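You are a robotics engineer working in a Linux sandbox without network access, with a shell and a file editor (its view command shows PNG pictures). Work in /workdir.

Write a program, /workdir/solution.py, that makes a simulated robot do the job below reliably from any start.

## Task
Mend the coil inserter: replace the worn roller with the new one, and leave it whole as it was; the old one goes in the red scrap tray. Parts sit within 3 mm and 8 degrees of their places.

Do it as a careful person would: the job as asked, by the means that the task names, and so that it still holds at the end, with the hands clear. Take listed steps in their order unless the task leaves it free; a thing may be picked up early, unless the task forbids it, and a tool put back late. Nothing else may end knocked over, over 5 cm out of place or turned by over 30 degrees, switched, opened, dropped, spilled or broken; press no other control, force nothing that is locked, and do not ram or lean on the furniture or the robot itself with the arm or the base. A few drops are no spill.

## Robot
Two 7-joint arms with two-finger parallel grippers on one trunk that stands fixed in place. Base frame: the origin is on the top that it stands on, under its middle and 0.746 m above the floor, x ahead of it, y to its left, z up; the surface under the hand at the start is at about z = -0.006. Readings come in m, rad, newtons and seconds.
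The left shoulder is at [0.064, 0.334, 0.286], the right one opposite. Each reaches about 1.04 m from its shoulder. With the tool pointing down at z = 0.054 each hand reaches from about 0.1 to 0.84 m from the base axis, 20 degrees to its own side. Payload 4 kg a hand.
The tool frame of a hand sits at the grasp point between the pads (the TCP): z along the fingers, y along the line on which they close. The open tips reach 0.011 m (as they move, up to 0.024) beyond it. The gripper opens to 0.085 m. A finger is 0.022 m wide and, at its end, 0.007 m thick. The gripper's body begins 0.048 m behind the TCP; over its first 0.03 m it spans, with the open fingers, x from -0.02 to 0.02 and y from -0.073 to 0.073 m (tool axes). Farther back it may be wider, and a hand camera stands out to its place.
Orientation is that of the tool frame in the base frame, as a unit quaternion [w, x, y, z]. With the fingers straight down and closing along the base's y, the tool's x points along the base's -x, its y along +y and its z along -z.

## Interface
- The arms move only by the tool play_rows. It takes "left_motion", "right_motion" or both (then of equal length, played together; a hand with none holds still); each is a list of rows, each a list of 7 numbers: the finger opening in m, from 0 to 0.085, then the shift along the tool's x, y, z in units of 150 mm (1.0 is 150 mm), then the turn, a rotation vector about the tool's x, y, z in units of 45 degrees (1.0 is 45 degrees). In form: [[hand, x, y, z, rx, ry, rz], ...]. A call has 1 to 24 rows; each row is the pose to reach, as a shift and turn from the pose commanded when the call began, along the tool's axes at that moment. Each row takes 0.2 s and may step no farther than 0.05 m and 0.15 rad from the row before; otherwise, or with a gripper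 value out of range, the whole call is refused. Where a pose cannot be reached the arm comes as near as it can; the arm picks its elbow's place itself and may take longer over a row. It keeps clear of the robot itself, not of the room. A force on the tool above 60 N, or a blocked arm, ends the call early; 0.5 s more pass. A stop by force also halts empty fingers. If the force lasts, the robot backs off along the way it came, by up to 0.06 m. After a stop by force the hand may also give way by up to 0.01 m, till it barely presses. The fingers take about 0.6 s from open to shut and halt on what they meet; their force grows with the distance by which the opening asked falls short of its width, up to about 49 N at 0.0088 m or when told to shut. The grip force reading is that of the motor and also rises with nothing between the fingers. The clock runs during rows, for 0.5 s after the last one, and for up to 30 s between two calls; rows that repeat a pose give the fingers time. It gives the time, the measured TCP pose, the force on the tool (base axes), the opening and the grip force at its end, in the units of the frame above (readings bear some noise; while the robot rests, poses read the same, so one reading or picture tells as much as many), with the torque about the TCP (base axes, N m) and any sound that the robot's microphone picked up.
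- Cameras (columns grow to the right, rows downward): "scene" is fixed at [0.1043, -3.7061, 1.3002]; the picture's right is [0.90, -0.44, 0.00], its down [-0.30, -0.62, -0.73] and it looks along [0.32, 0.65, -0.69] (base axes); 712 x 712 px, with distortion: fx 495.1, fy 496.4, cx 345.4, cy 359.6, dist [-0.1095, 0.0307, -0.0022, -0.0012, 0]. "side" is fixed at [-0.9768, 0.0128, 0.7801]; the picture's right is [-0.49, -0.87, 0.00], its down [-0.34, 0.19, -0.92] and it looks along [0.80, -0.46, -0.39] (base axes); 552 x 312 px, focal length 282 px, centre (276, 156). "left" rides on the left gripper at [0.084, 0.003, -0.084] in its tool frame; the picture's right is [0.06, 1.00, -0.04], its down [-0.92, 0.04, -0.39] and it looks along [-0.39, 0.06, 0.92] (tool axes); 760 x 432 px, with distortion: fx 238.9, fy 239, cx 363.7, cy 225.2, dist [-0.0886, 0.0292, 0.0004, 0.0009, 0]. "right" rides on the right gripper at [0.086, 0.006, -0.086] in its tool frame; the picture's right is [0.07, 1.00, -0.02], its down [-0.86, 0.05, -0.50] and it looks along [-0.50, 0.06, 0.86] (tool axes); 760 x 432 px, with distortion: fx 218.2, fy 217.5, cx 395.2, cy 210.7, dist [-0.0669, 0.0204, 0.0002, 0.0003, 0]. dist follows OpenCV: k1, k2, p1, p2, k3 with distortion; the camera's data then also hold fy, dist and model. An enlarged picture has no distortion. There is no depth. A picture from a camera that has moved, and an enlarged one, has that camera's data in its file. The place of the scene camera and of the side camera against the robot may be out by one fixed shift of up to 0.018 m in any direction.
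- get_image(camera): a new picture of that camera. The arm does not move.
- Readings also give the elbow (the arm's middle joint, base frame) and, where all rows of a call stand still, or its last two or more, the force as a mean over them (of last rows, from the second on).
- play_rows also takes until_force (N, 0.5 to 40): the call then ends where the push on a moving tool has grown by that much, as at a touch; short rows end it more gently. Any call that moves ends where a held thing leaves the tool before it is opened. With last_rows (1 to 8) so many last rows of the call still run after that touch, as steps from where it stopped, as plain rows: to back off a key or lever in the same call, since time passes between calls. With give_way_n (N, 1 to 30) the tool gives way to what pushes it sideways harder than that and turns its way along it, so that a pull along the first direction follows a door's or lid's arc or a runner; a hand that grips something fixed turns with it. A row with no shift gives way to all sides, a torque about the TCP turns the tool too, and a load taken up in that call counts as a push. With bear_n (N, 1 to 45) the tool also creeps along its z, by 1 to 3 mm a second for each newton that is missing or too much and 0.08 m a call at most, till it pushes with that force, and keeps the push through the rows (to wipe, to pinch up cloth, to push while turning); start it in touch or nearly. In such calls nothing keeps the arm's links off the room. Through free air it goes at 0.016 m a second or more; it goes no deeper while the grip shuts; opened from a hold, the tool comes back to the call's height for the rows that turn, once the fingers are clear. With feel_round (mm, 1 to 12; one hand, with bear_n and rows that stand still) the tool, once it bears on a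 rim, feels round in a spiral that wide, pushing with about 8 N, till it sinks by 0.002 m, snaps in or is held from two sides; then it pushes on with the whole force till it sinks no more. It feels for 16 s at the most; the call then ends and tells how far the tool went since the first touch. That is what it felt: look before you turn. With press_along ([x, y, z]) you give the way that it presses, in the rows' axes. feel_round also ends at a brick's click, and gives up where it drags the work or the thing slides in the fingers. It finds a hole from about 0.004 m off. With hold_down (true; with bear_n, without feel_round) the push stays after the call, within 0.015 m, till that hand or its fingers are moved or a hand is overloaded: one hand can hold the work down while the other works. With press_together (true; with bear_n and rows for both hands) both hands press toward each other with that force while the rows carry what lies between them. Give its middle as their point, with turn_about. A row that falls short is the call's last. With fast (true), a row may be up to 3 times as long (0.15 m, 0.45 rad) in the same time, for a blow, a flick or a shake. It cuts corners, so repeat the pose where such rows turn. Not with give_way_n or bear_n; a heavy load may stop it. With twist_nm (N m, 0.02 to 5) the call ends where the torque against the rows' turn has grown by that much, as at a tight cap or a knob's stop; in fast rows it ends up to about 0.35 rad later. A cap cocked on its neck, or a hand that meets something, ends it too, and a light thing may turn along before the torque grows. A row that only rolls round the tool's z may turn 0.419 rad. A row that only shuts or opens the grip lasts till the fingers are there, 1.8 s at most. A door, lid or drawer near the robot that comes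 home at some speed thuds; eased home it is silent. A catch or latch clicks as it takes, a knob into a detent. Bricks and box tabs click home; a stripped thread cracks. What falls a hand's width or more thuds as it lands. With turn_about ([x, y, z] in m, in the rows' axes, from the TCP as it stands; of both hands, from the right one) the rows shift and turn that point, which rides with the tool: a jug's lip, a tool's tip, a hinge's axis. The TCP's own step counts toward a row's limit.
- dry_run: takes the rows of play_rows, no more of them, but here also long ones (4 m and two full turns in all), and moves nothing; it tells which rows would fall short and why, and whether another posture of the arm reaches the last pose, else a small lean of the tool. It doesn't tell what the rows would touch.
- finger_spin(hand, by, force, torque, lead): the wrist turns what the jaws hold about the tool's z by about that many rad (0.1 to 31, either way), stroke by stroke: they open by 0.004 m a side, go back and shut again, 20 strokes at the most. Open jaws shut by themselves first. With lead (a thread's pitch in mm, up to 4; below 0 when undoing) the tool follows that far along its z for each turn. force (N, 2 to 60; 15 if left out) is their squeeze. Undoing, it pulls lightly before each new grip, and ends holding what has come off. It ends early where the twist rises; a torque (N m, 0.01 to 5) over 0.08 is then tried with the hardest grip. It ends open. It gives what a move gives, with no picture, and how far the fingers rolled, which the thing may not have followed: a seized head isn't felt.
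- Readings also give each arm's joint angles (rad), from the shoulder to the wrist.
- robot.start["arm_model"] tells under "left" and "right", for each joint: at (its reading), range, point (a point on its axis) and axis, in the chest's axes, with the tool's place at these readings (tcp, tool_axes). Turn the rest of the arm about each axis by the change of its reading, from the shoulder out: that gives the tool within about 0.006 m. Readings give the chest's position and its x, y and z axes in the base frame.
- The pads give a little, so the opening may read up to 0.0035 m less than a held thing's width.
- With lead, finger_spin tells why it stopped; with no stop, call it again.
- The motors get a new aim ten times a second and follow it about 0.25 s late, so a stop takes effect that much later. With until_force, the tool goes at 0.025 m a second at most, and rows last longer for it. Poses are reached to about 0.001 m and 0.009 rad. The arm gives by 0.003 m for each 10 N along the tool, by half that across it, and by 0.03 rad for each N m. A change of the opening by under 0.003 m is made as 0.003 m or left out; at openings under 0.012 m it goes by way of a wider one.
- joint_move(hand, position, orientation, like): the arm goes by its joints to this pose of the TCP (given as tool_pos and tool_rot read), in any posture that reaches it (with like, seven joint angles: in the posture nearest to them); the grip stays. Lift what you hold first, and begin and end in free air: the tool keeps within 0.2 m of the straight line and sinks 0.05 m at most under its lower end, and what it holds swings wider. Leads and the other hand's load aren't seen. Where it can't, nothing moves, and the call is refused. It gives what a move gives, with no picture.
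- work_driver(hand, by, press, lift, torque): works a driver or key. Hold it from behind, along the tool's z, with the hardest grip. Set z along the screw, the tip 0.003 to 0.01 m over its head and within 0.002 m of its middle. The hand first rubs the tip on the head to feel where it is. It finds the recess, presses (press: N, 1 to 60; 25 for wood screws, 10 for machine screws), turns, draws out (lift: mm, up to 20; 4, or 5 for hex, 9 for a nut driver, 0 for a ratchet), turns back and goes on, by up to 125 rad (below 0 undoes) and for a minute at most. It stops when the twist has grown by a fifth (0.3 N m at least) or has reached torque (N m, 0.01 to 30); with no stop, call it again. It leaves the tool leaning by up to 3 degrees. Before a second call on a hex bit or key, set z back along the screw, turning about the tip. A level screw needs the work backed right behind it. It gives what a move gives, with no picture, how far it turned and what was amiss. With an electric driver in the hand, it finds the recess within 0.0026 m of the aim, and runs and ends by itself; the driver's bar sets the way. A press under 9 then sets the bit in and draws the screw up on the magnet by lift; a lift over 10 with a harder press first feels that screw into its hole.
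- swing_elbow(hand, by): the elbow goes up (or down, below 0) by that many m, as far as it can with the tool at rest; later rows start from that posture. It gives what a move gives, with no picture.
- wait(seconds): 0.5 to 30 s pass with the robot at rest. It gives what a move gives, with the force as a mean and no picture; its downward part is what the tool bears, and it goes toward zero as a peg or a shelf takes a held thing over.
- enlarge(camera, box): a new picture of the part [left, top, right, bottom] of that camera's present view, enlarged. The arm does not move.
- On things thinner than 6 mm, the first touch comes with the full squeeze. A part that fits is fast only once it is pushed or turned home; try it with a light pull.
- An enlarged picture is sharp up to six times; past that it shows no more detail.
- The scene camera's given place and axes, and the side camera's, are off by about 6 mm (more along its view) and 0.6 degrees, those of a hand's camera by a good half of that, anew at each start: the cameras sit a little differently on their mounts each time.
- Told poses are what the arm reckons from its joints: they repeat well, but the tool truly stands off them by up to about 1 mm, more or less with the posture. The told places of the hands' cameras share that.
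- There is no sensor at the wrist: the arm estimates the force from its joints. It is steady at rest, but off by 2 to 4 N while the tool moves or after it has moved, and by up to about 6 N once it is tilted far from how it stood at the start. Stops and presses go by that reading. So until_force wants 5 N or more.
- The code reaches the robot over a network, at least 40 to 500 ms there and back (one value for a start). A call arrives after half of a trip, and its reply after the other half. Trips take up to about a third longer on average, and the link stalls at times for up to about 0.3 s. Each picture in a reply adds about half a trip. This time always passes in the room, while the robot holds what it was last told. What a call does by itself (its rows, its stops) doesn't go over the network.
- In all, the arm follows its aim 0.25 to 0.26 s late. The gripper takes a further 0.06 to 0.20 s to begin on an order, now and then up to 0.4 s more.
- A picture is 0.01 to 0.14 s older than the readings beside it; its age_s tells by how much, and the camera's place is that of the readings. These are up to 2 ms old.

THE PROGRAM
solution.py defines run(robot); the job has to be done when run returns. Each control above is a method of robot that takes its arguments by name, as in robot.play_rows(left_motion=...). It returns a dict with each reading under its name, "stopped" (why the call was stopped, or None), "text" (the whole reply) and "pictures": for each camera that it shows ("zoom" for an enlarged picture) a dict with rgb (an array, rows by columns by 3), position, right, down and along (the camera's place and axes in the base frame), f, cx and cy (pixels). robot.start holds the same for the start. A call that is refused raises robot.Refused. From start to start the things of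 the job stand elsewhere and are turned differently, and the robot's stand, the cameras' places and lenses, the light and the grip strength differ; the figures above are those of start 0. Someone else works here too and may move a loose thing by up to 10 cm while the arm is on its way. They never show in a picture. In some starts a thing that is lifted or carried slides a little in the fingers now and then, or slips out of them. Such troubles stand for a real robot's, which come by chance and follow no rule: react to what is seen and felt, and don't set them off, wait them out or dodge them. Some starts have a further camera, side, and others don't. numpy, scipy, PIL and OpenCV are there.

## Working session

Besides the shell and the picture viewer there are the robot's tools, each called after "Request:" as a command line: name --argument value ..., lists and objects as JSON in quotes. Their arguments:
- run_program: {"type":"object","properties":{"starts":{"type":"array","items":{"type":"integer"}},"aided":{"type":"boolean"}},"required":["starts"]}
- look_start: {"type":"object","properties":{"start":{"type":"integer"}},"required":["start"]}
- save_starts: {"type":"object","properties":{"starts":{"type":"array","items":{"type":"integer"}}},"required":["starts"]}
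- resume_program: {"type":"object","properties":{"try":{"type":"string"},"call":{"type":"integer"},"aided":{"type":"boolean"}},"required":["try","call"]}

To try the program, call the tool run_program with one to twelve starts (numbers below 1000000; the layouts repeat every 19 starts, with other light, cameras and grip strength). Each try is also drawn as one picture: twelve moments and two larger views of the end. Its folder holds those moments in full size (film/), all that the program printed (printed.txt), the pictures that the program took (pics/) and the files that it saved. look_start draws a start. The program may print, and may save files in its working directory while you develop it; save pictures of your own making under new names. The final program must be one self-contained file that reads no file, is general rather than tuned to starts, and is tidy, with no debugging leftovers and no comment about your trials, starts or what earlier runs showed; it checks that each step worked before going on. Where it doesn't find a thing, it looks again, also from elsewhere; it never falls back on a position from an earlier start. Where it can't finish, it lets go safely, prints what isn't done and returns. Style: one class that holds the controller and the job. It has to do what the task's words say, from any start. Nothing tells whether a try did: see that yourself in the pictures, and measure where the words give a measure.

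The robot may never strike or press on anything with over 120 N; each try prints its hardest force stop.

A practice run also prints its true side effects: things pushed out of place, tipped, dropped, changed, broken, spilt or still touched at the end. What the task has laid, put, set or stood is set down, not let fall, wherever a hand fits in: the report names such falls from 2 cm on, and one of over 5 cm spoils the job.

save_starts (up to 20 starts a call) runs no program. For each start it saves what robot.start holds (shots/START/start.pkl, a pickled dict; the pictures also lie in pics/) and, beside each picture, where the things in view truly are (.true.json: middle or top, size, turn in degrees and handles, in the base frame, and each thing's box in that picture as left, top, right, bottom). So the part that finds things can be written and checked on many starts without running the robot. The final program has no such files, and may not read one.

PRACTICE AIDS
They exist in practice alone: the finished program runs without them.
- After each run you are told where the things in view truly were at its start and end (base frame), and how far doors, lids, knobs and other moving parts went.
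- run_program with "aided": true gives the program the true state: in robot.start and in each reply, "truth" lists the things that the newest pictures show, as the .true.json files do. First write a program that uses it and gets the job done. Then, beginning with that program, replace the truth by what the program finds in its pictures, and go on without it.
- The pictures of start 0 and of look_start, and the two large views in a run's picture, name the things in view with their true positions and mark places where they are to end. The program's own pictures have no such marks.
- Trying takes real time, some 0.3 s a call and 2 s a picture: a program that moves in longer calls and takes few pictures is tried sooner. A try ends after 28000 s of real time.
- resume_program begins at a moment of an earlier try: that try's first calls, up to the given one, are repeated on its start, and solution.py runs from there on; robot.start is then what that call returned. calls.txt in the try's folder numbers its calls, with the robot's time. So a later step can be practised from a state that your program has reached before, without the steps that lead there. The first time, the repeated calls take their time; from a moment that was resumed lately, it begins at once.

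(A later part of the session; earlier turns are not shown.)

```bash
cd /workdir; sed -n 1,560p dev/job.py
```

```text
class RollerChange:
    """Drives one arm at a time through the repair.

    A step that goes wrong raises RuntimeError and is tried again from a fresh look;
    LookupError means that the job can't go on. A part is astray while its place is unknown.
    """

    def __init__(self, robot):
        self.robot = robot
        self.state = robot.start
        self.arms = [self.make_arm(name) for name in ("left", "right")]
        self.sounds = []
        self.bumps = []
        self.bench = 0.0
        self.machine = None
        self.scale = 1.0
        self.load = None
        self.in_hand = None
        self.clips = [self.make_part("bearing clip", CLIP, seat, True, dullness,
                                     bar_score(0.038, 0.023, 0.006)) for seat in CLIP_SEATS]
        self.worn = self.make_part("worn roller", WORN_ROLLER, (0, 0, 0), True, darkness,
                                   groove_score)
        self.new = self.make_part("new roller", NEW_ROLLER, (0, 0, 0), False, orangeness,
                                  bar_score(0.155, 0.038, 0.006))
        self.tray = self.make_part("scrap tray", TRAY, None, False, redness,
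                                   bar_score(0.245, 0.095, 0.012))
        self.parts = (*self.clips, self.worn, self.new)
        self.heights = np.zeros((CHART_SIZE, CHART_SIZE), np.float32)
        self.chart()

    def make_arm(self, name):
        model, tool = self.state["arm_model"][name], self.tool(name)
        joints = np.array(model["point"] + [model["tcp"]])[[1, 3, 5, 7]]
        shoulder = joints[0] + self.state["chest position"]
        lens = camera_view(self.state["pictures"][name])
        lens.eye, lens.axes = apply(inv(tool), lens.eye), tool[:3, :3].T @ lens.axes
        return SimpleNamespace(name=name, shoulder=shoulder, side=np.sign(shoulder[1]),
                               links=norm(np.diff(joints, axis=0), axis=1), aim=tool,
                               opening=OPEN, lens=lens, camera_error=np.zeros(3), dead_ends=[])

    @staticmethod
    def make_part(name, shape, seat, seated, tint, detector):
        return SimpleNamespace(name=name, shape=shape, roller=shape[0][0] is DRUM, seat=seat,
                               seated=seated, astray=not seated, tint=tint, detector=detector,
                               pose=None, size=np.ones(3), misses=[], doubted=False, home=False)

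    # ------------------------------------------------------------------------ where things are

    def reading(self, name):
        return self.state[f"{self.arm.name}_{name}"]

    def tool(self, name=None):
        name = name or self.arm.name
        turn = Rotation.from_quat(np.roll(self.state[name + "_tool_rot"], -1))
        return frame(self.state[name + "_tool_pos"], turn.as_rotvec())

    def is_at(self, pose):
        return distance(pose, self.tool()) < 0.006 and angle(pose, self.tool()) < 0.04

    def seat(self, part):
        return self.machine @ frame(self.scale * np.array(part.seat))

    def work_area(self):
        """The middle of the bench in front of the inserter."""
        return apply(self.machine, (0, -0.11, -AXLE_HEIGHT * self.scale))

    @staticmethod
    def solids(part, pose):
        return [apply(pose, solid * part.size) for solid, _ in part.shape]

    @staticmethod
    def ways_round(part, pose):
        """The pose and those in which the part fills the same space."""
        rolls = (0,) if part.shape is CLIP else np.radians((0, -12, 12, -24, 24))
        return [pose @ flip @ frame(turn=(roll, 0, 0))
                for flip in (frame(), HALF_TURN) for roll in rolls]

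    def above_bench(self, part, pose):
        return np.concatenate(self.solids(part, pose))[:, 2].min() - self.bench

    def on_bench(self, part, pose):
        return raised(pose, -self.above_bench(part, pose))

    def in_tray(self, part):
        points = np.concatenate(self.solids(part, inv(self.tray.pose) @ part.pose))
        within = np.abs(points[:, :2]) < (TRAY_SIZE * self.tray.size)[:2] / 2
        return within.all() and part.pose[2, 3] - self.bench < TRAY_FLOOR + 0.024

    def in_machine(self, part, pose):
        """Whether the part would reach into the inserter's body at that pose."""
        core = np.linspace(0, 0.6 * part.shape[0][0][::5] * part.size, 3).reshape(-1, 3)
        core = apply(inv(self.machine) @ pose, core) / self.scale
        return any(((core > box.min(0)) & (core < box.max(0))).all(1).any() for box in BODY)

    def chart(self, handled=None):
        """Map how high the known things stand, all but the part that is being handled."""
        solids = [block((0.11, 0.11, 0), (*foot[:2], 0.3))
                  for foot in [np.zeros(2)] + [arm.shoulder for arm in self.arms]] + self.bumps
        if self.machine is not None:
            solids += [apply(self.machine, solid) for solid in BACKDROP]
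            solids += [apply(self.machine, solid * self.scale) for solid in BODY + BEARINGS]
            solids += [solid for part in self.parts if part is not handled and not part.astray
                       for solid in self.solids(part, part.pose)]
        if not self.tray.astray:
            solids += [apply(self.tray.pose, wall * self.tray.size) for wall in TRAY_WALLS]
        self.heights[:] = self.bench
        for solid in sorted(solids, key=lambda points: points[:, 2].max()):
            cv2.fillConvexPoly(self.heights, cv2.convexHull(chart_cells(solid)), solid[:, 2].max())

    def ground(self, points):
        """The charted height under each point."""
        columns, rows = np.clip(chart_cells(points), 0, CHART_SIZE - 1).T
        return self.heights[rows, columns]

    def intrusion(self, pose, opening):
        """How deep the hand would reach into the charted things."""
        points = apply(pose, hand_points(round(opening, 3)))
        return max(0, (self.ground(points) - points[:, 2]).max())

    # ------------------------------------------------------------------------ reach

    @staticmethod
    def posture(arm, pose):
        """With the elbow up: the wrist's distance, the elbow's place and the joints' angles."""
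        upper, fore, hand = arm.links
        wrist = pose[:3, 3] - hand * pose[:3, 2] - arm.shoulder
        reach, azimuth = norm(wrist), np.arctan2(wrist[1], wrist[0])
        bend = np.arccos(np.clip((reach ** 2 - upper ** 2 - fore ** 2) / (2 * upper * fore), -1, 1))
        lean = np.arccos(wrist[2] / reach) - np.arctan2(np.sin(bend), upper / fore + np.cos(bend))
        upper_arm, forearm = Rotation.from_euler(
            "ZY", ((azimuth, lean), (azimuth, lean + bend))).as_matrix()
        x, y, z = forearm[:, 2] @ pose[:3, :3]
        inward, sideways, _ = pose[:3, 2] @ forearm
        flex, twist = np.arccos(np.clip(z, -1, 1)), np.arctan2(-y, x)
        swivel = np.arctan2(sideways, inward)
        joints = [-arm.side * azimuth, lean, 0, bend, arm.side * swivel, flex, arm.side * twist]
        return SimpleNamespace(reach=reach, elbow=arm.shoulder + upper * upper_arm[:, 2],
                               swivel=swivel, flex=flex, twist=twist, joints=np.array(joints))

    def strain(self, arm, pose, opening=0.045):
        """How awkward a tool pose is for an arm; infinite if it is out of the question."""
        cost = np.arccos(np.clip(-pose[2, 2], -1, 1))
        if cost > np.radians(66):
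            return np.inf
        level_twist = self.posture(arm, hand_pose(pose[:3, 3], hand_angles(pose)[0])).twist
        for stop in (pose, raised(pose, max(0, self.bench + CLEAR_HEIGHT - pose[2, 3]))):
            posture = self.posture(arm, stop)
            room = min(posture.reach - WRIST_REACH[0], WRIST_REACH[1] - posture.reach)
            twists = np.abs((posture.twist, level_twist, posture.twist - level_twist))
            if not (room > 0.01 and 0.45 < posture.flex < 1.95
                    and abs(posture.swivel) < 1.9 and twists.max() < 2.9):
                return np.inf
            cost += 8 * max(0, 0.04 - room) + 0.4 * max(0, twists[0] - 2)
        cost += sum(DEAD_END * max(0, 1 - 2 * angle(pose, end))
                    for end in arm.dead_ends if distance(pose, end) < 0.12)
        other = self.arms[arm is self.arms[0]]
        hand = apply(pose, [(0, 0, -0.1), (0, 0, -0.2), (0, 0, -arm.links[2])])
        intrusion = self.intrusion(pose, opening)
        room = norm((hand - other.shoulder)[:, :2], axis=1).min()
        if intrusion > 0.004 or room < 0.16:
            return np.inf
        behind_trunk = hand[-1, 0] < 0.05 and arm.side * hand[-1, 1] < 0.1
        cost += 100 * intrusion + 20 * max(0, 0.2 - room) + 2 * REGRASP * behind_trunk
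        turn = abs(posture.twist - self.posture(arm, arm.aim).twist)
        return cost + (0.02 * turn if arm is self.arm else 0.1)

    def easiest(self, poses, arms, limit=np.inf, opening=0.045):
        """The arm and the pose, of those given, with the least strain."""
        options = [(arm, pose) for arm in arms for pose in poses]
        costs = [self.strain(*option, opening) for option in options]
        return options[np.argmin(costs)] if min(costs, default=np.inf) < limit else None

    def efforts(self, arm, part, in_hand, goals):
        """How awkward it is to bring a part, so held, to each of the goals."""
        return np.array([self.strain(arm, goal @ inv(in_hand)) + distance(part.pose, goal)
                         + 0.05 * angle(part.pose, goal) for goal in goals])

    # ------------------------------------------------------------------------ moving

    def above(self, pose, height):
        """The pose that much higher. Empty fingers come and go square to their closing line."""
        up = np.array((0, 0, 1)) if self.load else facing(pose[:3, 1], (0, 0, 1))[:, 0]
        return frame(up * height / up[2]) @ pose

    def drive(self, poses, until_force=None):
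        """Play the poses, one a row. Tells whether a touch from below ended the move."""
        arm = self.arm
        options = {"until_force": until_force} if until_force else {}
        for first in range(0, len(poses), 24):
            steps = [inv(arm.aim) @ pose for pose in poses[first:first + 24]]
            rows = [np.r_[arm.opening, step[:3, 3] / 0.15,
                          Rotation.from_matrix(step[:3, :3]).as_rotvec() / (np.pi / 4)].tolist()
                    for step in steps]
            self.state = self.robot.play_rows(**{arm.name + "_motion": rows}, **options)
            self.sounds.append(str(self.state.get("heard", "")))
            arm.aim, stopped = arm.aim @ steps[-1], self.state["stopped"] or ""
            touched = "as was asked" in stopped
            if stopped:
                arm.aim = self.above(arm.aim, self.tool()[2, 3] - arm.aim[2, 3])
                if not touched or distance(arm.aim, self.tool()) > 0.003:
                    arm.aim = self.tool()
            elif "out of reach" in self.state["text"] and not self.is_at(arm.aim):
                arm.aim = self.tool()
            if self.load and (self.reading("gripper_width") < 0.005 or "left the tool" in stopped):
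                self.lose_load()
            if touched:
                return True
            if stopped:
                raise RuntimeError(stopped)
        return False

    def lose_load(self):
        part, self.load = self.load, None
        part.pose, part.seated, part.astray = self.tool() @ self.in_hand, False, True
        raise RuntimeError(f"the {part.name} has slipped out of the fingers")

    def fingers(self, opening):
        self.arm.opening = min(float(opening), OPEN)
        self.drive([self.arm.aim])

    def rise(self, height, step=0.03, until_force=None):
        heights = np.linspace(0, height, int(np.ceil(abs(height) / step)) + 1)[1:]
        return self.drive([self.above(self.arm.aim, one) for one in heights], until_force)

    def within_reach(self, pose):
        """The pose, moved level toward or away from the shoulder as far as the arm needs it."""
        arm, pose = self.arm, pose.copy()
        wrist = pose[:3, 3] - arm.links[2] * pose[:3, 2] - arm.shoulder
        limits = np.sqrt(np.maximum(np.square(WRIST_REACH) - wrist[2] ** 2, 0))
        pose[:2, 3] += wrist[:2] * (np.clip(norm(wrist[:2]), *limits) / norm(wrist[:2]) - 1)
        return pose

    def round_posts(self, track):
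        """A level track, bent between its ends to keep away from the trunk and the arm's base."""
        for post, berth in (((0, 0), 0.13), (self.arm.shoulder[:2], 0.21)):
            radii = norm(track - post, axis=1)
            room = np.minimum(*(radii[end] + norm(track - track[end], axis=1) for end in (0, -1)))
            track = post + (track - post) * np.maximum(np.minimum(room, berth) / radii, 1)[:, None]
        return track

    def passing_height(self, pose):
        """How high the tool has to pass there. A load is carried no higher than it needs."""
        if not self.load:
            return self.bench + CLEAR_HEIGHT
        load = np.concatenate(self.solids(self.load, frame()))[::3]
        load[:, 0] *= np.resize((1, 0.8, 1, 0.6, 1, 0.4, 0.2), len(load))
        points = apply(pose, np.r_[hand_points(0.04), apply(self.in_hand, load)])
        around = list(itertools.product((-0.014, 0, 0.014), (-0.014, 0, 0.014), (0,)))
        points = (points[:, None] + around).reshape(-1, 3)
        tops = np.maximum(self.ground(points), self.bench + CLUTTER_HEIGHT)
        return min(pose[2, 3] + (tops + 0.012 - points[:, 2]).max(), self.bench + CLEAR_HEIGHT)

    def route(self, goal):
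        """Poses up, across and down to the goal; the hand turns upright, as its wrist allows."""
        arm, ways = self.arm, []
        twists = (arm.side * self.reading("joint angles")[6], self.posture(arm, goal).twist)
        for pose, twist in zip((arm.aim, goal), twists):
            x, y, _ = pose[:3, 3] - arm.shoulder
            angles, expected = hand_angles(pose), np.arctan2(y, x) + np.pi - twist
            angles[0] += 2 * np.pi * np.round((expected - angles[0]) / (2 * np.pi))
            ways.append(np.r_[pose[:3, 3], angles])
        if norm((ways[1] - ways[0]) * (1, 1, 0, 0.1, 0.1, 0.1)) > 0.04:
            stops = [ways[0], *(way * (1, 1, 1, 1, 0, 0) for way in ways), ways[1]]
            across = np.concatenate([
                np.linspace(start, end, int(norm((end - start) * (100, 100, 0, 10, 10, 10))) + 1)
                for start, end in zip(stops, stops[1:])])
            across[:, :2] = self.round_posts(across[:, :2])
            heights = np.maximum(across[:, 2], [self.passing_height(hand_pose(way[:3], *way[3:]))
                                                for way in across])
            steps = np.arange(len(across))
            across[:, 2] = (heights - 0.01 * np.abs(steps - steps[:, None])).max(axis=1)
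            ways[1:1] = across
        poses = [self.within_reach(hand_pose(way[:3], *way[3:]))
                 for start, end in zip(ways, ways[1:])
                 for way in np.linspace(start, end, int(norm((end - start)[:3]) / 0.003) + 6)]
        rows = [arm.aim]
        for last, pose in zip(poses, poses[1:]):
            if distance(pose, rows[-1]) > (0.022 if self.load else 0.035) \
                    or angle(pose, rows[-1]) > 0.14:
                rows.append(last)
        return rows + poses[-1:]

    def travel(self, goal):
        """Go to a pose through free air with the elbow up; if the arm can't, it comes back."""
        arm, rows = self.arm, self.route(goal)
        for first in range(1, len(rows), 24):
            leg = rows[first:first + 24]
            self.drive(leg)
            if not self.arrive(leg[-1]):
                arm.dead_ends.append(goal)
                self.retrace(rows[:first + 24])
                self.untangle()
                raise RuntimeError("the arm fell short of its goal")
            if norm(self.reading("elbow") - self.posture(arm, arm.aim).elbow) > 0.1:
                self.state = self.robot.swing_elbow(hand=arm.name, by=0.2)

    def arrive(self, goal):
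        """Let the tool settle at a goal and take up a small error; tells whether it is there."""
        if distance(goal, self.tool()) > 0.0025:
            self.drive([self.arm.aim] * 2)
        if 0.0025 < distance(goal, self.tool()) < 0.012 and angle(goal, self.tool()) < 0.1:
            self.arm.aim = self.tool()
            self.drive([goal] * 2)
        return self.is_at(goal)

    def retrace(self, rows):
        """Go back along the rows from where the arm has stuck."""
        here = self.arm.aim
        passed = np.argmin([distance(here, row) + angle(here, row) / 4 for row in rows])
        step = inv(here) @ rows[passed]
        shift, turn = step[:3, 3], Rotation.from_matrix(step[:3, :3]).as_rotvec()
        onto_route = [here @ frame(shift * k / 4, turn * k / 4) for k in (1, 2, 3)]
        self.drive(onto_route + rows[passed::-1])

    def lower(self, goal, beyond):
        """Feel down toward the goal and a little beyond; tells how far above it the tool ends."""
        for force in (TOUCH, TOUCH + 3):
            top = self.arm.aim[2, 3] - goal[2, 3]
            heights = np.r_[np.arange(top, 0.006, -0.005)[1:],
                            np.arange(min(top, 0.006), -beyond, -0.0015), -beyond, -beyond]
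            touched = self.drive([self.above(goal, height) for height in heights], force)
            gap = self.tool()[2, 3] - goal[2, 3]
            if not touched or gap < 0.002:
                break
        return gap

    def stand_by(self):
        """Fold the arm up by its shoulder, as far to its own side as the wall leaves room."""
        arm, spot = self.arm, None
        for azimuth in arm.side * np.radians(range(-20, 71, 10)):
            trial = arm.shoulder + 0.225 * np.array((np.cos(azimuth), np.sin(azimuth), 0))
            if spot is not None and (self.machine is None
                                     or apply(inv(self.machine), trial)[1] > WALL_LINE - 0.1):
                break
            spot, yaw = trial, azimuth + arm.side * np.pi / 2
        self.travel(hand_pose((*spot[:2], self.bench + SURVEY_HEIGHT), yaw))

    def untangle(self):
        """If the joints have wound themselves up, set them right, well above the bench."""
        arm = self.arm
        if np.abs(self.posture(arm, arm.aim).joints - self.reading("joint angles")).max() > 1.6:
            self.rise(max(0.001, self.bench + SEARCH_HEIGHT - arm.aim[2, 3]))
            self.state = self.robot.joint_move(
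                hand=arm.name, position=list(self.reading("tool_pos")),
                orientation=list(self.reading("tool_rot")),
                like=self.posture(arm, self.tool()).joints.tolist())
            arm.aim = self.tool()

    def switch_to(self, arm):
        if arm is not self.arm:
            self.stand_by()
            self.arm = arm

    # ------------------------------------------------------------------------ looking

    def zoom_box(self, solids, margin):
        """The part of the hand's picture that shows the solids, if it is worth enlarging."""
        lens = self.arm.lens
        points = apply(inv(self.tool()), np.concatenate(solids)) - self.arm.camera_error
        pixels = project(lens, points)
        border = margin * lens.focal / np.median((points - lens.eye) @ lens.axes[:, 2])
        low = np.maximum(pixels.min(axis=0) - border, 0)
        high = np.minimum(pixels.max(axis=0) + border, lens.extent)
        if (high - low > 20).all() and (high - low < 0.75 * lens.extent).all():
            return [int(side) for side in (*low, *high)]
        return None

    def look(self, solids=None, margin=0.015):
        """A view from the working hand, enlarged to the given solids where that shows more."""
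        name, tool = self.arm.name, self.tool()
        box = solids and self.zoom_box(solids, margin)
        if box:
            view = camera_view(self.robot.enlarge(camera=name, box=box)["pictures"]["zoom"])
        else:
            view = camera_view(self.robot.get_image(camera=name)["pictures"][name])
        view.eye += tool[:3, :3] @ self.arm.camera_error
        view.covers = [apply(tool, one) for one in gripper_solids(self.reading("gripper_width"))]
        if self.load:
            view.covers += self.solids(self.load, tool @ self.in_hand)
        return view

    def hover(self, point, height, last_eye=None):
        """Bring a hand camera to where it sees the point, from another side than last_eye did.

        Tells whether there is such a place.
        """
        def anew(pose):
            rays = np.array((apply(pose, self.arm.lens.eye), last_eye)) - point
            return rays[0] @ rays[1] < 0.96 * norm(rays, axis=1).prod()

        blinkered = self.load and self.load.shape is not CLIP
        for height, aside in itertools.product((height, SURVEY_HEIGHT), (0, 0.5)[bool(blinkered):]):
            poses = [hand_pose((*point[:2], self.bench + height), yaw)
                     @ frame((0, side * (height + 0.08), 0))
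                     for yaw in np.arange(12) * np.pi / 6 for side in {-aside, aside}]
            choice = self.easiest([pose for pose in poses if last_eye is None or anew(pose)],
                                  [self.arm] if self.load else self.arms, 0.8)
            if choice:
                self.switch_to(choice[0])
                if not self.load:
                    self.arm.opening = OPEN
                self.travel(choice[1])
                return True
        return False

    def calibrate_camera(self):
        """Measure how far the camera sits off its told place, from the open fingers' pads."""
        shape = pad_shape(self.reading("gripper_width"))
        results = []
        for shift in ((0, 0, 0), (0.025, 0.025, 0.02), (0, -0.05, 0), (-0.025, 0.025, -0.02)):
            if any(shift):
                self.travel(frame(shift) @ self.arm.aim)
            tool = self.tool()
            view = self.look([apply(tool, solid) for solid, _ in shape], 0.01)
            view.covers = []
            found = fit([view], shape, tool, np.ones(3), (0.011,) * 3, (0, 0, 0))
            results.append((found.support, (inv(found.pose) @ tool)[:3, 3]))
            if found.support > 0.75:
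                break
        support, error = max(results, key=lambda result: result[0])
        if support > 0.45:
            self.arm.camera_error = error

    # ------------------------------------------------------------------------ the inserter

    def machine_shape(self):
        shape = list(VENTS)
        for clip in self.clips:
            if clip.seated:
                shape.append((CAP + clip.seat, "dark"))
            else:
                shape += [(prong + clip.seat, "any") for prong in PRONGS]
        return shape

    def place_machine(self, pose):
        self.machine = pose
        for part in self.parts:
            part.size = np.full(3, self.scale)
            if part.seated:
                part.pose = self.seat(part)

    def spot_machine(self):
        """Seek the vents below the hand, and confirm the inserter from a second place."""
        shape, views = self.machine_shape(), [self.look()]
        vents = np.concatenate([solid for solid, _ in VENTS]).mean(axis=0)
        centre = (*self.tool()[:2, 3], self.bench + AXLE_HEIGHT + vents[2])
        fits = [fit(views, shape, pose @ flip @ frame(-vents), np.ones(3),
                    (0.018, 0.01, 0), (0, 0, 0.09), [(0.11,) * 3])
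                for _, pose in scan(views[0], centre, 0.4, darkness, vent_score, 3)
                for flip in (frame(), HALF_TURN)]
        found = max(fits, key=evidence, default=None)
        if found is None or found.support < 0.45:
            return None
        self.travel(frame((-0.03, -0.09, 0)) @ self.arm.aim)
        views.append(self.look([apply(found.pose, solid) for solid, _ in shape], 0.03))
        ray = found.pose[:3, 3] - views[0].eye
        fits = [fit(views, shape, frame(ray * extra) @ found.pose, found.size * (1 + extra),
                    (0.004, 0.004, 0.01), (0, 0, 0.02), [(0.03,) * 3])
                for extra in (-0.035, 0, 0.035)]
        found = max(fits, key=lambda one: one.support)
        return found if found.support > GOOD_FIT else None

    def find_machine(self):
        """Locate the inserter from high up, then measure its pose and scale from two near views."""
        for x, y in ((0.32, -0.06), (0.32, -0.2), (0.4, -0.02), (0.34, -0.36), (0.24, -0.04)):
            self.travel(hand_pose((x, y, SURVEY_HEIGHT), -np.pi / 2))
            found = self.spot_machine()
            if found is None:
                continue
            shape, views = self.machine_shape(), []
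            solids = [apply(found.pose, solid * found.size) for solid, _ in shape]
            for along in (0.06, -0.06):
                place = apply(found.pose, (along, 0, 0.12))
                self.travel(hand_pose(place, heading(found.pose) - np.pi / 2))
                views.append(self.look(solids))
            found = fit(views, shape, found.pose, found.size,
                        (0.012, 0.008, 0.01), (0, 0, 0.03), [(0.03,) * 3])
            if found.support > GOOD_FIT:
                self.scale = found.size[0]
                self.bench = found.pose[2, 3] - AXLE_HEIGHT * self.scale
                self.place_machine(found.pose)
                self.chart()
                return
        raise LookupError("the coil inserter is nowhere to be seen")

    def sight_machine(self):
        """Measure the inserter again as this hand sees it from here, so that its errors cancel."""
        shape = self.machine_shape()
        view = self.look([apply(self.machine, solid * self.scale) for solid, _ in shape])
        found = fit([view], shape, self.machine, np.full(3, self.scale),
                    (0.004, 0.004, 0.004), (0, 0, 0.02))
        if found.support > GOOD_FIT and found.visible > 0.25:
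            self.place_machine(found.pose)

    # ------------------------------------------------------------------------ loose things

    def settled(self, part, pose, eye):
        """The pose seen from the eye, laid level and on the bench where it very nearly is."""
        reach = np.ptp(np.concatenate(self.solids(part, frame())), axis=0) / 2
        up = np.where(np.abs(pose[2, :3]) * reach < 0.002, 0, pose[2, :3])
        pose = pose @ frame(turn=np.cross(up / norm(up), pose[2, :3]))
        gap = self.above_bench(part, pose)
        if -0.012 < gap < 0.003:
            pose[:3, 3] = sighted_at(eye, pose[:3, 3], pose[2, 3] - gap)
        return pose

    def fit_part(self, part, view, pose, shift, turn, axes):
        """Fit what a part's seat leaves in sight. The worn roller is also known by its grooves."""
        shape = part.shape[:1] if part.seated else part.shape
        if shape is CLIP and part is not self.load:
            shape = SHADED_CLIP
        found = fit([view], shape, pose, part.size, shift, turn, axes=axes)
        if part is self.worn:
            both = np.sqrt(found.support * grooved(view, found.pose, part.size))
            found.support = both if part.astray else max(both, found.support)
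        return found

    def match(self, part, view, pose, play, depth):
        """Fit a loose part that lies within play of the pose, and within depth along the sight."""
        if part is self.tray:
            grow = 0.12 if part.pose is None else 0.04
            return fit([view], TRAY, pose, part.size, (2 * play, play, 0), (0, 0, 10 * play),
                       [(grow, 0, 0), (0, grow, 0)])
        tilt = 10 * depth
        found = self.fit_part(part, view, pose, (1.5 * play, play, depth),
                              (0, tilt, 0.1) if part.roller else (tilt, tilt, 0.2),
                              facing(pose[:3, 3] - view.eye, pose[:3, 0]))
        found.pose = self.settled(part, found.pose, view.eye)
        found.support *= self.likelihood(part, found.pose)
        return found

    def likelihood(self, part, pose):
        """How credible it is that a part lies at that pose, from 0 to 1."""
        gap = self.above_bench(part, pose)
        if self.in_machine(part, pose) or not -0.001 < gap < 0.11:
            return 0.0
        if part.seated or part.roller:
            return 1.0
        at_rest = max(frame(turn=rest)[2] @ pose[2] for rest in CLIP_RESTS) > 0.985
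        return 0.88 + 0.06 * at_rest + 0.06 * (gap < 0.001)

    def on_sight_line(self, view, spot, heights):
        return [sighted_at(view.eye, spot[:3, 3], self.bench + height) for height in heights]

    def known_clip(self, view, spot):
        return any(in_line(view.eye, spot, clip.pose) for clip in self.clips if not clip.astray)

    def leads(self, part, view, centre):
        """Poses at which the view suggests the part, the likeliest first."""
        radius = view.eye[2] - self.bench
        levels = self.bench + np.array((0.025, 0.065, 0.1) if part.roller else (0.016,))
        spots = [(score, spot) for level in levels for score, spot in
                 scan(view, (*centre[:2], level), radius, part.tint, part.detector, 30)
                 if apply(inv(self.machine), spot[:3, 3])[1] < LEAFLET_LINE]
        if part.shape is CLIP:
            spots = [clip_guesses(view, self.on_sight_line(view, spot, (0.012, 0.06)), self.scale,
                                  CLIP_RESTS)[0]
                     for _, spot in spots
                     if distance(spot, part.pose) < CLIP_RANGE and not self.known_clip(view, spot)]
```

```bash
cd /workdir; sed -n 561,1100p dev/job.py
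```

```text
        leads = []
        for _, spot in sorted(spots, key=lambda lead: -lead[0]):
            if not any(in_line(view.eye, spot, lead) for lead in leads):
                leads.append(spot)
        return leads[:5]

    def examine(self, part, view, spot):
        """Fits of the part to what the view shows at a spot, the best first."""
        if part.shape is CLIP:
            centres = self.on_sight_line(view, spot, (0.01, 0.025, 0.05, 0.075, 0.1))
            fits = [self.match(part, view, pose, 0.002, 0.016)
                    for tilts in (CLIP_RESTS, CLIP_SLANTS)
                    for _, pose in clip_guesses(view, centres, self.scale, tilts)]
        elif part.roller:
            centres = self.on_sight_line(view, spot, (0.025, 0.055, 0.085))
            fits = [self.match(part, view, pose, 0.012, 0.02)
                    for pose in roller_guesses(view, centres, spot[:3, 0])]
        else:
            fits = [self.match(part, view, self.on_bench(part, spot), 0.012, 0)]
        return sorted((one for one in fits if one.visible > 0.5), key=evidence, reverse=True)

    def sightings(self, part, point):
        """Look for the part around a point: for each thing that could be it, the good fits."""
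        sightings = []
        for spot in self.leads(part, self.look(), point):
            view = self.look(self.solids(part, spot), 0.025)
            fits = self.examine(part, view, spot)[:10]
            if not fits or part.shape is CLIP and self.known_clip(view, fits[0].pose):
                continue
            if fits[0].support > SURE_FIT:
                return [fits] + sightings
            missed = any(in_line(view.eye, fits[0].pose, miss) for miss in part.misses)
            if fits[0].support > FOUND_FIT and not missed:
                sightings.append(fits)
        return sorted(sightings, key=lambda fits: -fits[0].support)

    def locate(self, part):
        """Find a part that is astray. What looks like it has to do so from a second side, too."""
        if not part.astray:
            return
        places = [(apply(self.machine, (x, y, 0)), SURVEY_HEIGHT) for x, y in
                  ((0, -0.08), (0.22, -0.05), (-0.22, -0.08), (0, -0.22), (0, 0.1), (-0.4, -0.05),
                   (0.35, 0.02), (-0.2, 0.06), (-0.2, -0.22), (0.15, 0.04))]
        if part.pose is not None:
            places[:0] = [(part.pose[:3, 3], height) for height in (SEARCH_HEIGHT, SURVEY_HEIGHT)]
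        eye = None
        for point, height in places:
            if not self.hover(point, height, eye):
                continue
            eye = apply(self.tool(), self.arm.lens.eye)
            for fits in self.sightings(part, point):
                height = SURVEY_HEIGHT if part is self.tray else SEARCH_HEIGHT
                if not self.hover(fits[0].pose[:3, 3], height, eye):
                    continue
                view = self.look(self.solids(part, fits[0].pose), 0.03)
                pairs = [(one, self.match(part, view, one.pose, 0.008, 0.012)) for one in fits]
                _, found = max(pairs, key=lambda pair: evidence(pair[0]) * evidence(pair[1]))
                if found.support > FOUND_FIT and found.visible > 0.6:
                    part.pose, part.size, part.astray = found.pose, found.size, False
                    return
        raise LookupError(f"the {part.name} is nowhere to be seen")

    @staticmethod
    def best_slide(part, pose, fit_from):
        """The best fit from the pose or, for a roller, from others along its axis."""
        shifts = (0, -0.018, 0.018, -0.036, 0.036, -0.054, 0.054) if part.roller else (0,)
        return max((fit_from(pose @ frame((shift, 0, 0))) for shift in shifts),
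                   key=lambda one: evidence(one) * one.visible * (1 - 3 * distance(one.pose, pose)))

    def sight(self, part):
        """Measure a part from close by; it has to be where it was last seen."""
        view = self.look(self.solids(part, part.pose), 0.05 if part.roller else 0.015)
        found = self.best_slide(part, part.pose,
                                lambda pose: self.match(part, view, pose, 0.006, 0.005))
        if found.support < GOOD_FIT:
            part.misses.append(part.pose)
            part.astray, part.seated = True, False
            raise RuntimeError(f"the {part.name} is not where it was")
        part.pose = found.pose

    def sight_load(self):
        """Measure how the held part lies between the fingers; tells whether it was made out.

        A clip that is held by its sides shows too little of itself to be measured.
        """
        part, tool = self.load, self.tool()
        view = self.look(self.solids(part, tool @ self.in_hand), 0.02)
        view.covers = view.covers[:1]

        def fit_swung(swing, play):
            fit_from = functools.partial(self.fit_part, part, view, shift=(0.012, 0.001, 0.01),
                                         turn=(0, play, 0.03), axes=tool[:3, :3])
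            return self.best_slide(part, tool @ frame(turn=(0, swing, 0)) @ self.in_hand, fit_from)

        found = fit_swung(0, 0.03)
        if part.roller and found.support < SURE_FIT:
            swung = max((fit_swung(swing, 0.13) for swing in (-0.36, -0.12, 0.12, 0.36)),
                        key=lambda one: one.support)
            if swung.support > found.support + 0.06:
                found = swung
        if found.support > GOOD_FIT and self.reading("gripper_width") > 0.02:
            self.in_hand = inv(tool) @ found.pose
        return found.support > GOOD_FIT

    def bare_bench(self, clip):
        """Points of the bench in front of the inserter, and the room for the clip round each."""
        centre = self.work_area()
        self.chart(clip)
        self.hover(centre, SEARCH_HEIGHT)
        image, valid, grid = plan_view(self.look(), centre, 0.3)
        shade = np.log(image)
        colour = shade - shade.mean(axis=2, keepdims=True)
        free = valid & (self.ground(grid.reshape(-1, 3)).reshape(valid.shape) < self.bench + 0.001)
        middle = free & (norm(grid - centre, axis=2) < 0.15)
        if not middle.any():
            raise RuntimeError("the bench is not in sight")
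        bare = norm(colour - np.median(colour[middle], axis=0), axis=2) < 0.13
        bare &= cv2.morphologyEx(shade.mean(axis=2), cv2.MORPH_GRADIENT, np.ones((3, 3))) < 0.25
        bare |= norm(grid - clip.pose[:3, 3], axis=2) < 0.035
        room = cv2.distanceTransform(np.pad(free & bare, 1).astype(np.uint8), cv2.DIST_L2, 5)
        return grid[::10, ::10].reshape(-1, 3), room[1:-1:10, 1:-1:10].ravel() * PLAN_STEP

    def free_spots(self, clip, count, spacing, limit):
        """Spots for the clip with less strain than the limit: roomy, near and apart, at best."""
        points, room = self.bare_bench(clip)
        usable = (room > 0.035) & (points[:, 0] > 0.1) & (norm(points[:, :2], axis=1) > 0.15)
        merit = np.minimum(room, 0.06) - 0.1 * norm(points - clip.pose[:3, 3], axis=1)
        spots = []
        while len(spots) < count and usable.any():
            best = np.argmax(merit + usable)
            usable[best], spot = False, points[best]
            poses = [hand_pose(spot + (0, 0, 0.04), yaw) for yaw in (0, 2.1, 4.2)]
            if self.easiest(poses, self.arms, limit):
                merit -= 2 * np.maximum(0, spacing - norm(points - spot, axis=1))
                spots.append(spot)
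        return spots

    # ------------------------------------------------------------------------ handling

    def span(self, part, pose, line):
        """The middle of the part along a line, and its width there."""
        solids = self.solids(part, pose)
        along = (np.concatenate(solids[:1] if part.roller else solids) - pose[:3, 3]) @ line
        return pose[:3, 3] + line * (along.min() + along.max()) / 2, np.ptp(along)

    @staticmethod
    def grip_lines(part):
        """The lines on which the fingers can close on the part, each with its drawback."""
        if part.shape is CLIP:
            return zip(part.pose[:3, :3].T, (0.6, 0, 1))
        level = square_frame(part.pose[:3, 3], part.pose[:3, 0], (0, 0, 1))
        return [((level @ frame(turn=(roll, 0, 0)))[:3, 1], 0)
                for roll in np.radians(range(-36, 37, 12))]

    def place_fingers(self, part, pose, width):
        """Where a hand, turned as in the pose, has most room on the part; also its drawback."""
        pose = pose @ frame((0, 0, (0.008 if part.roller else 0.0045) - fingertip(width)))
        pads = np.concatenate([solid for solid, _ in pad_shape(width + FINGER_PLAY)])
        floor = self.bench + self.above_bench(part, part.pose)
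        short = max(0, floor + 0.003 - apply(pose, pads)[:, 2].min()) / -pose[2, 2]
        stride = 0.02 * part.pose[:3, 0] if part.roller else 0.003 * pose[:3, 0]
        options = []
        for along, back in itertools.product(range(-2, 3), (0, 0.004) if part.roller else (0,)):
            grasp = frame(along * stride) @ pose @ frame((0, 0, -max(short, back)))
            drawback = 0.12 * abs(along) + 50 * max(short, back) if short < 0.009 else np.inf
            options.append((drawback + 100 * self.intrusion(grasp, width + FINGER_PLAY),
                            drawback, grasp))
        return min(options, key=lambda option: option[0])[1:]

    def grasps(self, part):
        """Ways to take the part by two opposite sides: cost, arm, tool pose and width."""
        for (line, cost), side, pitch in itertools.product(
                self.grip_lines(part), (1, -1), np.radians(range(-63, 64, 9))):
            middle, width = self.span(part, part.pose, line)
            x, y, z = side * line
            pose = hand_pose(middle, np.arctan2(-x, y), np.arctan2(z, np.hypot(x, y)), pitch)
            slant = abs(pose[:3, 2] @ part.pose[:3, 0]) if part.roller else 0
            if pose[2, 2] < -0.4 and slant < 0.43:
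                drawback, grasp = self.place_fingers(part, pose, width)
                for arm in self.arms:
                    strain = self.strain(arm, grasp, width + FINGER_PLAY)
                    yield cost + drawback + strain, arm, grasp, width

    def plan_grasp(self, part, goals, detours):
        """The arm, grasp and width with which the part is easiest to bring to one of the goals."""
        self.chart(part)
        least, best = np.inf, None
        for cost, arm, grasp, width in sorted(self.grasps(part), key=lambda option: option[0]):
            if cost >= least:
                break
            cost += min(self.efforts(arm, part, inv(grasp) @ part.pose, goals) + detours)
            if cost < least:
                least, best = cost, (arm, grasp, width)
        return best

    def drag_clear(self, part):
        """Put the fingertips on top of a part that is hemmed in, and drag it to the free side."""
        points = np.linspace(part.pose[:3, 3], self.solids(part, part.pose)[0], 4).reshape(-1, 3)
        opening = 0.016 if part.roller else 0.0
        top = part.pose[2, 3] + ROLLER_RADIUS if part.roller else points[:, 2].max()
        poses = [hand_pose((*part.pose[:2, 3], top), heading(part.pose) + yaw, 0, pitch)
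                 @ frame((0, 0, -fingertip(opening))) for pitch in (0, -0.2, 0.2)
                 for yaw in np.radians(range(0, 360, 180 if part.roller else 30))]
        shifts = [0.028 * np.array((np.cos(a), np.sin(a), 0)) for a in np.arange(16) * np.pi / 8]
        free_side = ((self.work_area() - part.pose[:3, 3]) / 350
                     - sum(shift * self.ground(points + shift).mean() for shift in shifts))
        for shift in sorted(shifts, key=lambda shift: -shift @ free_side)[:7]:
            roomy = [pose for pose in poses if not self.intrusion(frame(shift) @ pose, opening)]
            choice = self.easiest(roomy, self.arms, opening=opening)
            if choice:
                arm, pose = choice
                self.switch_to(arm)
                arm.opening, part.astray = opening, True
                self.travel(raised(pose, 0.02))
                self.lower(pose, 0.01)
                pressed = raised(arm.aim, -0.002)
                self.drive([frame(shift * k / 7) @ pressed for k in range(8)], LIFT)
                return

    def take(self, part, goals, detours=0):
        """Pick the part up so that it can go to one of the goals, unless it is in the hand."""
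        if self.load:
            return
        plan = self.plan_grasp(part, goals, detours)
        if plan is None:
            self.bumps.clear()
            if not part.seated:
                self.drag_clear(part)
            raise RuntimeError(f"the fingers had no room at the {part.name}")
        arm, grasp, width = plan
        in_hand = inv(grasp) @ part.pose
        self.switch_to(arm)
        arm.opening = width + FINGER_PLAY
        self.travel(self.above(grasp, 0.08))
        if part.seated:
            self.sight_machine()
        if part.doubted or not part.seated:
            self.sight(part)
        self.close_on(part, part.pose @ inv(in_hand), width)
        self.lift(part)
        self.bumps.clear()

    def lift(self, part):
        """Lift the gripped part: a loose one gently, a seated one with a growing pull."""
        lowest = self.tool()[2, 3]
        for height in (0.036, 0.012, 0.012, 0.012) if part.seated else (0.024,):
            self.rise(height, 0.004, None if part.seated else LIFT)
            if self.tool()[2, 3] > lowest + 0.015:
                part.seated = False
                return
        self.rise(lowest - self.arm.aim[2, 3], 0.01)
        self.release()
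        raise RuntimeError(f"the {part.name} doesn't come free")

    def close_on(self, part, grasp, width):
        """Lower the fingers round the part, shut them and make sure of what they hold.

        A part that can't be made out in them is sought afresh; after that its width has to do.
        """
        self.travel(self.above(grasp, 0.035))
        gap = self.lower(grasp, 0)
        if gap > (0.003 if part.roller else 0.006):
            tips = [solid[:8] for solid in gripper_solids(width + FINGER_PLAY)[1::2]]
            self.bumps += [apply(self.tool(), tip) for tip in tips]
            raise RuntimeError(f"something is in the way of the {part.name}")
        self.fingers(0)
        self.load, self.in_hand = part, inv(self.above(grasp, gap)) @ part.pose
        self.in_hand[1, 3] -= self.span(part, self.in_hand, np.array((0, 1, 0)))[0][1]
        part.doubted = not (-0.0045 < self.reading("gripper_width") - width < 0.003
                            and (part.seated or self.sight_load() or part.doubted))
        if part.doubted:
            self.load, part.astray = None, not part.seated
            self.fingers(width + FINGER_PLAY)
            raise RuntimeError(f"the fingers missed the {part.name}")

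    def release(self):
        """Open the fingers a little and lift them off the part."""
        part, self.load = self.load, None
        part.pose = self.tool() @ self.in_hand
        part.seated = distance(part.pose, self.seat(part)) < 0.005
        self.fingers(self.reading("gripper_width") + 0.008)
        self.rise(0.03, 0.01)
        self.arm.opening = 0.06
        self.rise(0.05)

    def carry(self, goals, height, detours=0):
        """Bring the held part above the goal that is easiest to reach; returns its number."""
        part = self.load
        self.sight_load()
        costs = self.efforts(self.arm, part, self.in_hand, goals) + detours
        if costs.min() == np.inf:
            self.put_back()
            raise RuntimeError(f"the {part.name} can't be brought to its place as it is held")
        choice = np.argmin(costs)
        self.travel(raised(goals[choice] @ inv(self.in_hand), height))
        return choice

    def bring_down(self, goal, height, slack):
        """Line the held part up at that height above the goal and lower it till it rests there."""
        self.sight_load()
        pose = goal @ inv(self.in_hand)
        self.travel(raised(pose, height))
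        if abs(self.lower(pose, slack + 0.003)) > slack:
            raise RuntimeError(f"the {self.load.name} doesn't come to rest where it should")

    def put_back(self):
        """Set a held part down where it was taken from or, failing that, right below."""
        if not self.load:
            return
        self.sight_load()
        pose = self.load.pose @ inv(self.in_hand)
        if self.strain(self.arm, pose, self.reading("gripper_width")) < DEAD_END:
            self.travel(raised(pose, 0.04))
        else:
            pose = raised(self.arm.aim, -self.above_bench(self.load, self.arm.aim @ self.in_hand))
        self.lower(pose, 0.02)
        self.release()

    def insert(self, part, height):
        """Take a part and lower it into its seat, lining both up from just above it."""
        self.take(part, self.ways_round(part, self.seat(part)))
        choice = self.carry(self.ways_round(part, self.seat(part)), height + 0.03)
        self.sight_machine()
        self.sounds.clear()
        self.bring_down(self.ways_round(part, self.seat(part))[choice], height, 0.004)

    def snapped(self):
        heard = " ".join(self.sounds)
        return max(heard.rfind("snap"), heard.rfind("click")) > heard.rfind("pop")

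    def press_home(self, clip):
        """Push on a clip with the shut fingertips, harder and harder till it snaps into its seat.

        The hand gives way to any sideways force, which would tip the clip over.
        """
        top = apply(self.seat(clip), (0, 0, CAP[:, 2].max() * self.scale))
        poses = [hand_pose(top + (0, 0, fingertip(0)), heading(self.machine) + yaw)
                 for yaw in (0, np.pi)]
        choice = self.easiest(poses, [self.arm]) or self.easiest(poses, self.arms)
        if choice is None:
            raise LookupError("no hand can press straight down on the clip")
        arm, pose = choice
        self.switch_to(arm)
        self.fingers(0)
        self.travel(raised(pose, 0.012))
        unloaded = np.array(self.reading("wrist_force"))
        self.lower(pose, 0.006)
        while distance(self.tool(), pose) < 0.005 and distance(self.arm.aim, pose) < 0.05:
            *sideways, push = self.reading("wrist_force") - unloaded
            if self.snapped() or push > HARDEST_PUSH:
                break
            step = np.r_[GIVE * np.array(sideways), -np.interp(push, (15, 45), (0.004, 0.002))]
            self.drive([frame(step) @ self.arm.aim])
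        relief = (pose - self.arm.aim)[:3, 3]
        self.drive([frame(relief * k / 6) @ self.arm.aim for k in range(1, 7)])
        self.rise(0.02, 0.005)
        self.arm.opening = 0.06
        self.rise(0.05)

    def check_seated(self, part):
        """Look at a part that was let go in its seat."""
        part.pose, part.seated = self.seat(part), True
        self.sight(part)
        if distance(part.pose, self.seat(part)) > 0.008:
            raise RuntimeError(f"the {part.name} sits off its place")

    # ------------------------------------------------------------------------ steps

    def get_ready(self):
        for arm in self.arms:
            self.arm = arm
            self.stand_by()
            self.calibrate_camera()

    def find_loose_things(self):
        for arm in self.arms:
            self.switch_to(arm)
        self.locate(self.new)
        self.locate(self.tray)

    def clip_places(self, clip):
        """Poses for a clip on the bare bench, and the effort of getting it upright from each."""
        fallen = clip.pose[2, 2] < UPRIGHT
        spots = self.free_spots(clip, *((20, 0.055, 0.8) if fallen else (8, 0.035, 0.3)))
        places = [self.on_bench(clip, frame(spot, (0, 0, yaw)) @ frame(turn=rest))
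                  for spot in spots for yaw in heading(self.machine) + np.arange(8) * np.pi / 4
                  for rest in (CLIP_RESTS if fallen else CLIP_RESTS[:1])]
        if not places:
            raise RuntimeError("no bare place for the clip is in sight")
        detours = np.array([0 if place[2, 2] > UPRIGHT else 10 * REGRASP for place in places])
        if fallen:
            strains = np.array([[self.strain(arm, place @ hold) for place in places]
                                for arm in self.arms for hold in CLIP_HOLDS])
            for _ in range(3):
                onward = (strains + detours).min(axis=1, keepdims=True)
                detours = np.minimum(detours, (REGRASP + strains + onward).min(axis=0))
        return places, detours

    def park_clip(self, clip):
        """Move a clip to the bare bench: onto its tongue, or a stage nearer to that."""
        goals, detours = self.clip_places(clip)
        self.take(clip, goals, detours)
        goal = goals[self.carry(goals, 0.035, detours)]
        self.bring_down(goal, 0.025, 0.008)
        self.release()
        clip.pose = goal
        self.sight(clip)

    def clear_clip(self, clip):
        """See to it that a clip is on the bench, out of the rollers' way.

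        If it has to be sought, its twin is found first, so that the two can't be mixed up.
        """
        if clip.astray:
            for one in sorted(self.clips, key=lambda one: one is clip):
                one.astray = True
                self.locate(one)
        if self.load or self.in_tray(clip) or self.above_bench(clip, clip.pose) > 0.01:
            self.park_clip(clip)

    def stand_clip(self, clip):
        """See to it that a clip is upright; a fallen one is turned up in stages."""
        for _ in range(5):
            if clip.pose[2, 2] > UPRIGHT:
                return
            self.park_clip(clip)
        raise RuntimeError("the clip doesn't stay upright")

    def pull_clip(self, clip):
        """Take a clip off. One that falls in by the roller or out of sight is left till later."""
        try:
            self.locate(clip)
        except LookupError:
            return
        if self.load or not DECK_HEIGHT < clip.pose[2, 3] - self.bench < AXLE_HEIGHT:
            self.clear_clip(clip)

    def tray_goals(self):
        middle = raised(self.on_bench(self.worn, self.tray.pose), TRAY_FLOOR)
        return self.ways_round(self.worn, middle)

    def scrap_worn_roller(self):
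        self.tray.astray |= self.worn.astray
        self.locate(self.worn)
        self.locate(self.tray)
        if self.load or not self.in_tray(self.worn):
            self.take(self.worn, self.tray_goals())
            choice = self.carry(self.tray_goals(), 0.04)
            self.sight(self.tray)
            self.bring_down(self.tray_goals()[choice], 0.04, 0.006)
            self.release()
        self.hover(self.tray.pose[:3, 3], SEARCH_HEIGHT)
        self.sight(self.tray)
        self.sight(self.worn)
        if not self.in_tray(self.worn):
            raise RuntimeError("the worn roller doesn't lie in the tray")

    def fit_new_roller(self):
        self.locate(self.new)
        self.insert(self.new, 0.04)
        self.release()
        self.check_seated(self.new)

    def refit_clip(self):
        """Press a clip home. An upright one goes first, which leaves room to turn the other up."""
        loose = [clip for clip in self.clips if not clip.home]
        for clip in loose:
            self.locate(clip)
        clip = max(loose, key=lambda one: (one is self.load, one.seated, one.pose[2, 2] > UPRIGHT))
        self.stand_clip(clip)
        self.insert(clip, 0.018)
        self.release()
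        self.check_seated(clip)
        if not self.snapped():
            self.press_home(clip)
            self.check_seated(clip)
        if not self.snapped():
            raise RuntimeError("the clip doesn't snap in")
        clip.home = True

    def back_off(self):
        """Lift the hand after a setback. A load that is caught on something is left there."""
        height = max(0.001, self.passing_height(self.arm.aim) - self.arm.aim[2, 3])
        if not self.load:
            self.rise(height, 0.01)
        elif self.rise(height, 0.005, LIFT):
            self.release()
        self.arm.aim = self.tool()

    def persist(self, step, *parts):
        """Do a step, and again after a setback; a grip that keeps failing is taken anew."""
        for attempt in range(TRIES):
            try:
                if attempt:
                    self.back_off()
                if attempt % 3 == 0:
                    self.put_back()
                return step(*parts)
            except (RuntimeError, self.robot.Refused) as setback:
                print(f"Trying again: {setback}")
        raise LookupError("it went wrong too often")

    def withdraw(self):
        """Set down whatever is still held and bring the hand clear."""
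        try:
            self.persist(self.back_off)
            self.persist(self.stand_by)
        except LookupError:
            print("Not done: drawing the hand back.")

    def run(self):
        first, second = self.clips
        steps = [("check the cameras", self.get_ready),
                 ("find the inserter", self.find_machine),
                 ("find the new roller and the tray", self.find_loose_things),
                 ("pull the first clip", self.pull_clip, first),
                 ("pull the second clip", self.pull_clip, second),
                 ("lay the worn roller in the scrap tray", self.scrap_worn_roller),
                 ("have the first clip ready", self.clear_clip, first),
                 ("have the second clip ready", self.clear_clip, second),
                 ("fit the new roller", self.fit_new_roller),
                 ("refit one clip", self.refit_clip),
                 ("refit the other clip", self.refit_clip)]
        try:
            while steps:
                self.persist(*steps[0][1:])
                del steps[0]
            print("The new roller is in, both clips are home and the worn roller is in the tray.")
        except LookupError as reason:
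            print(f"Stopped: {reason}. Not done:", "; ".join(step[0] for step in steps))
        self.withdraw()


def run(robot):
    RollerChange(robot).run()
```

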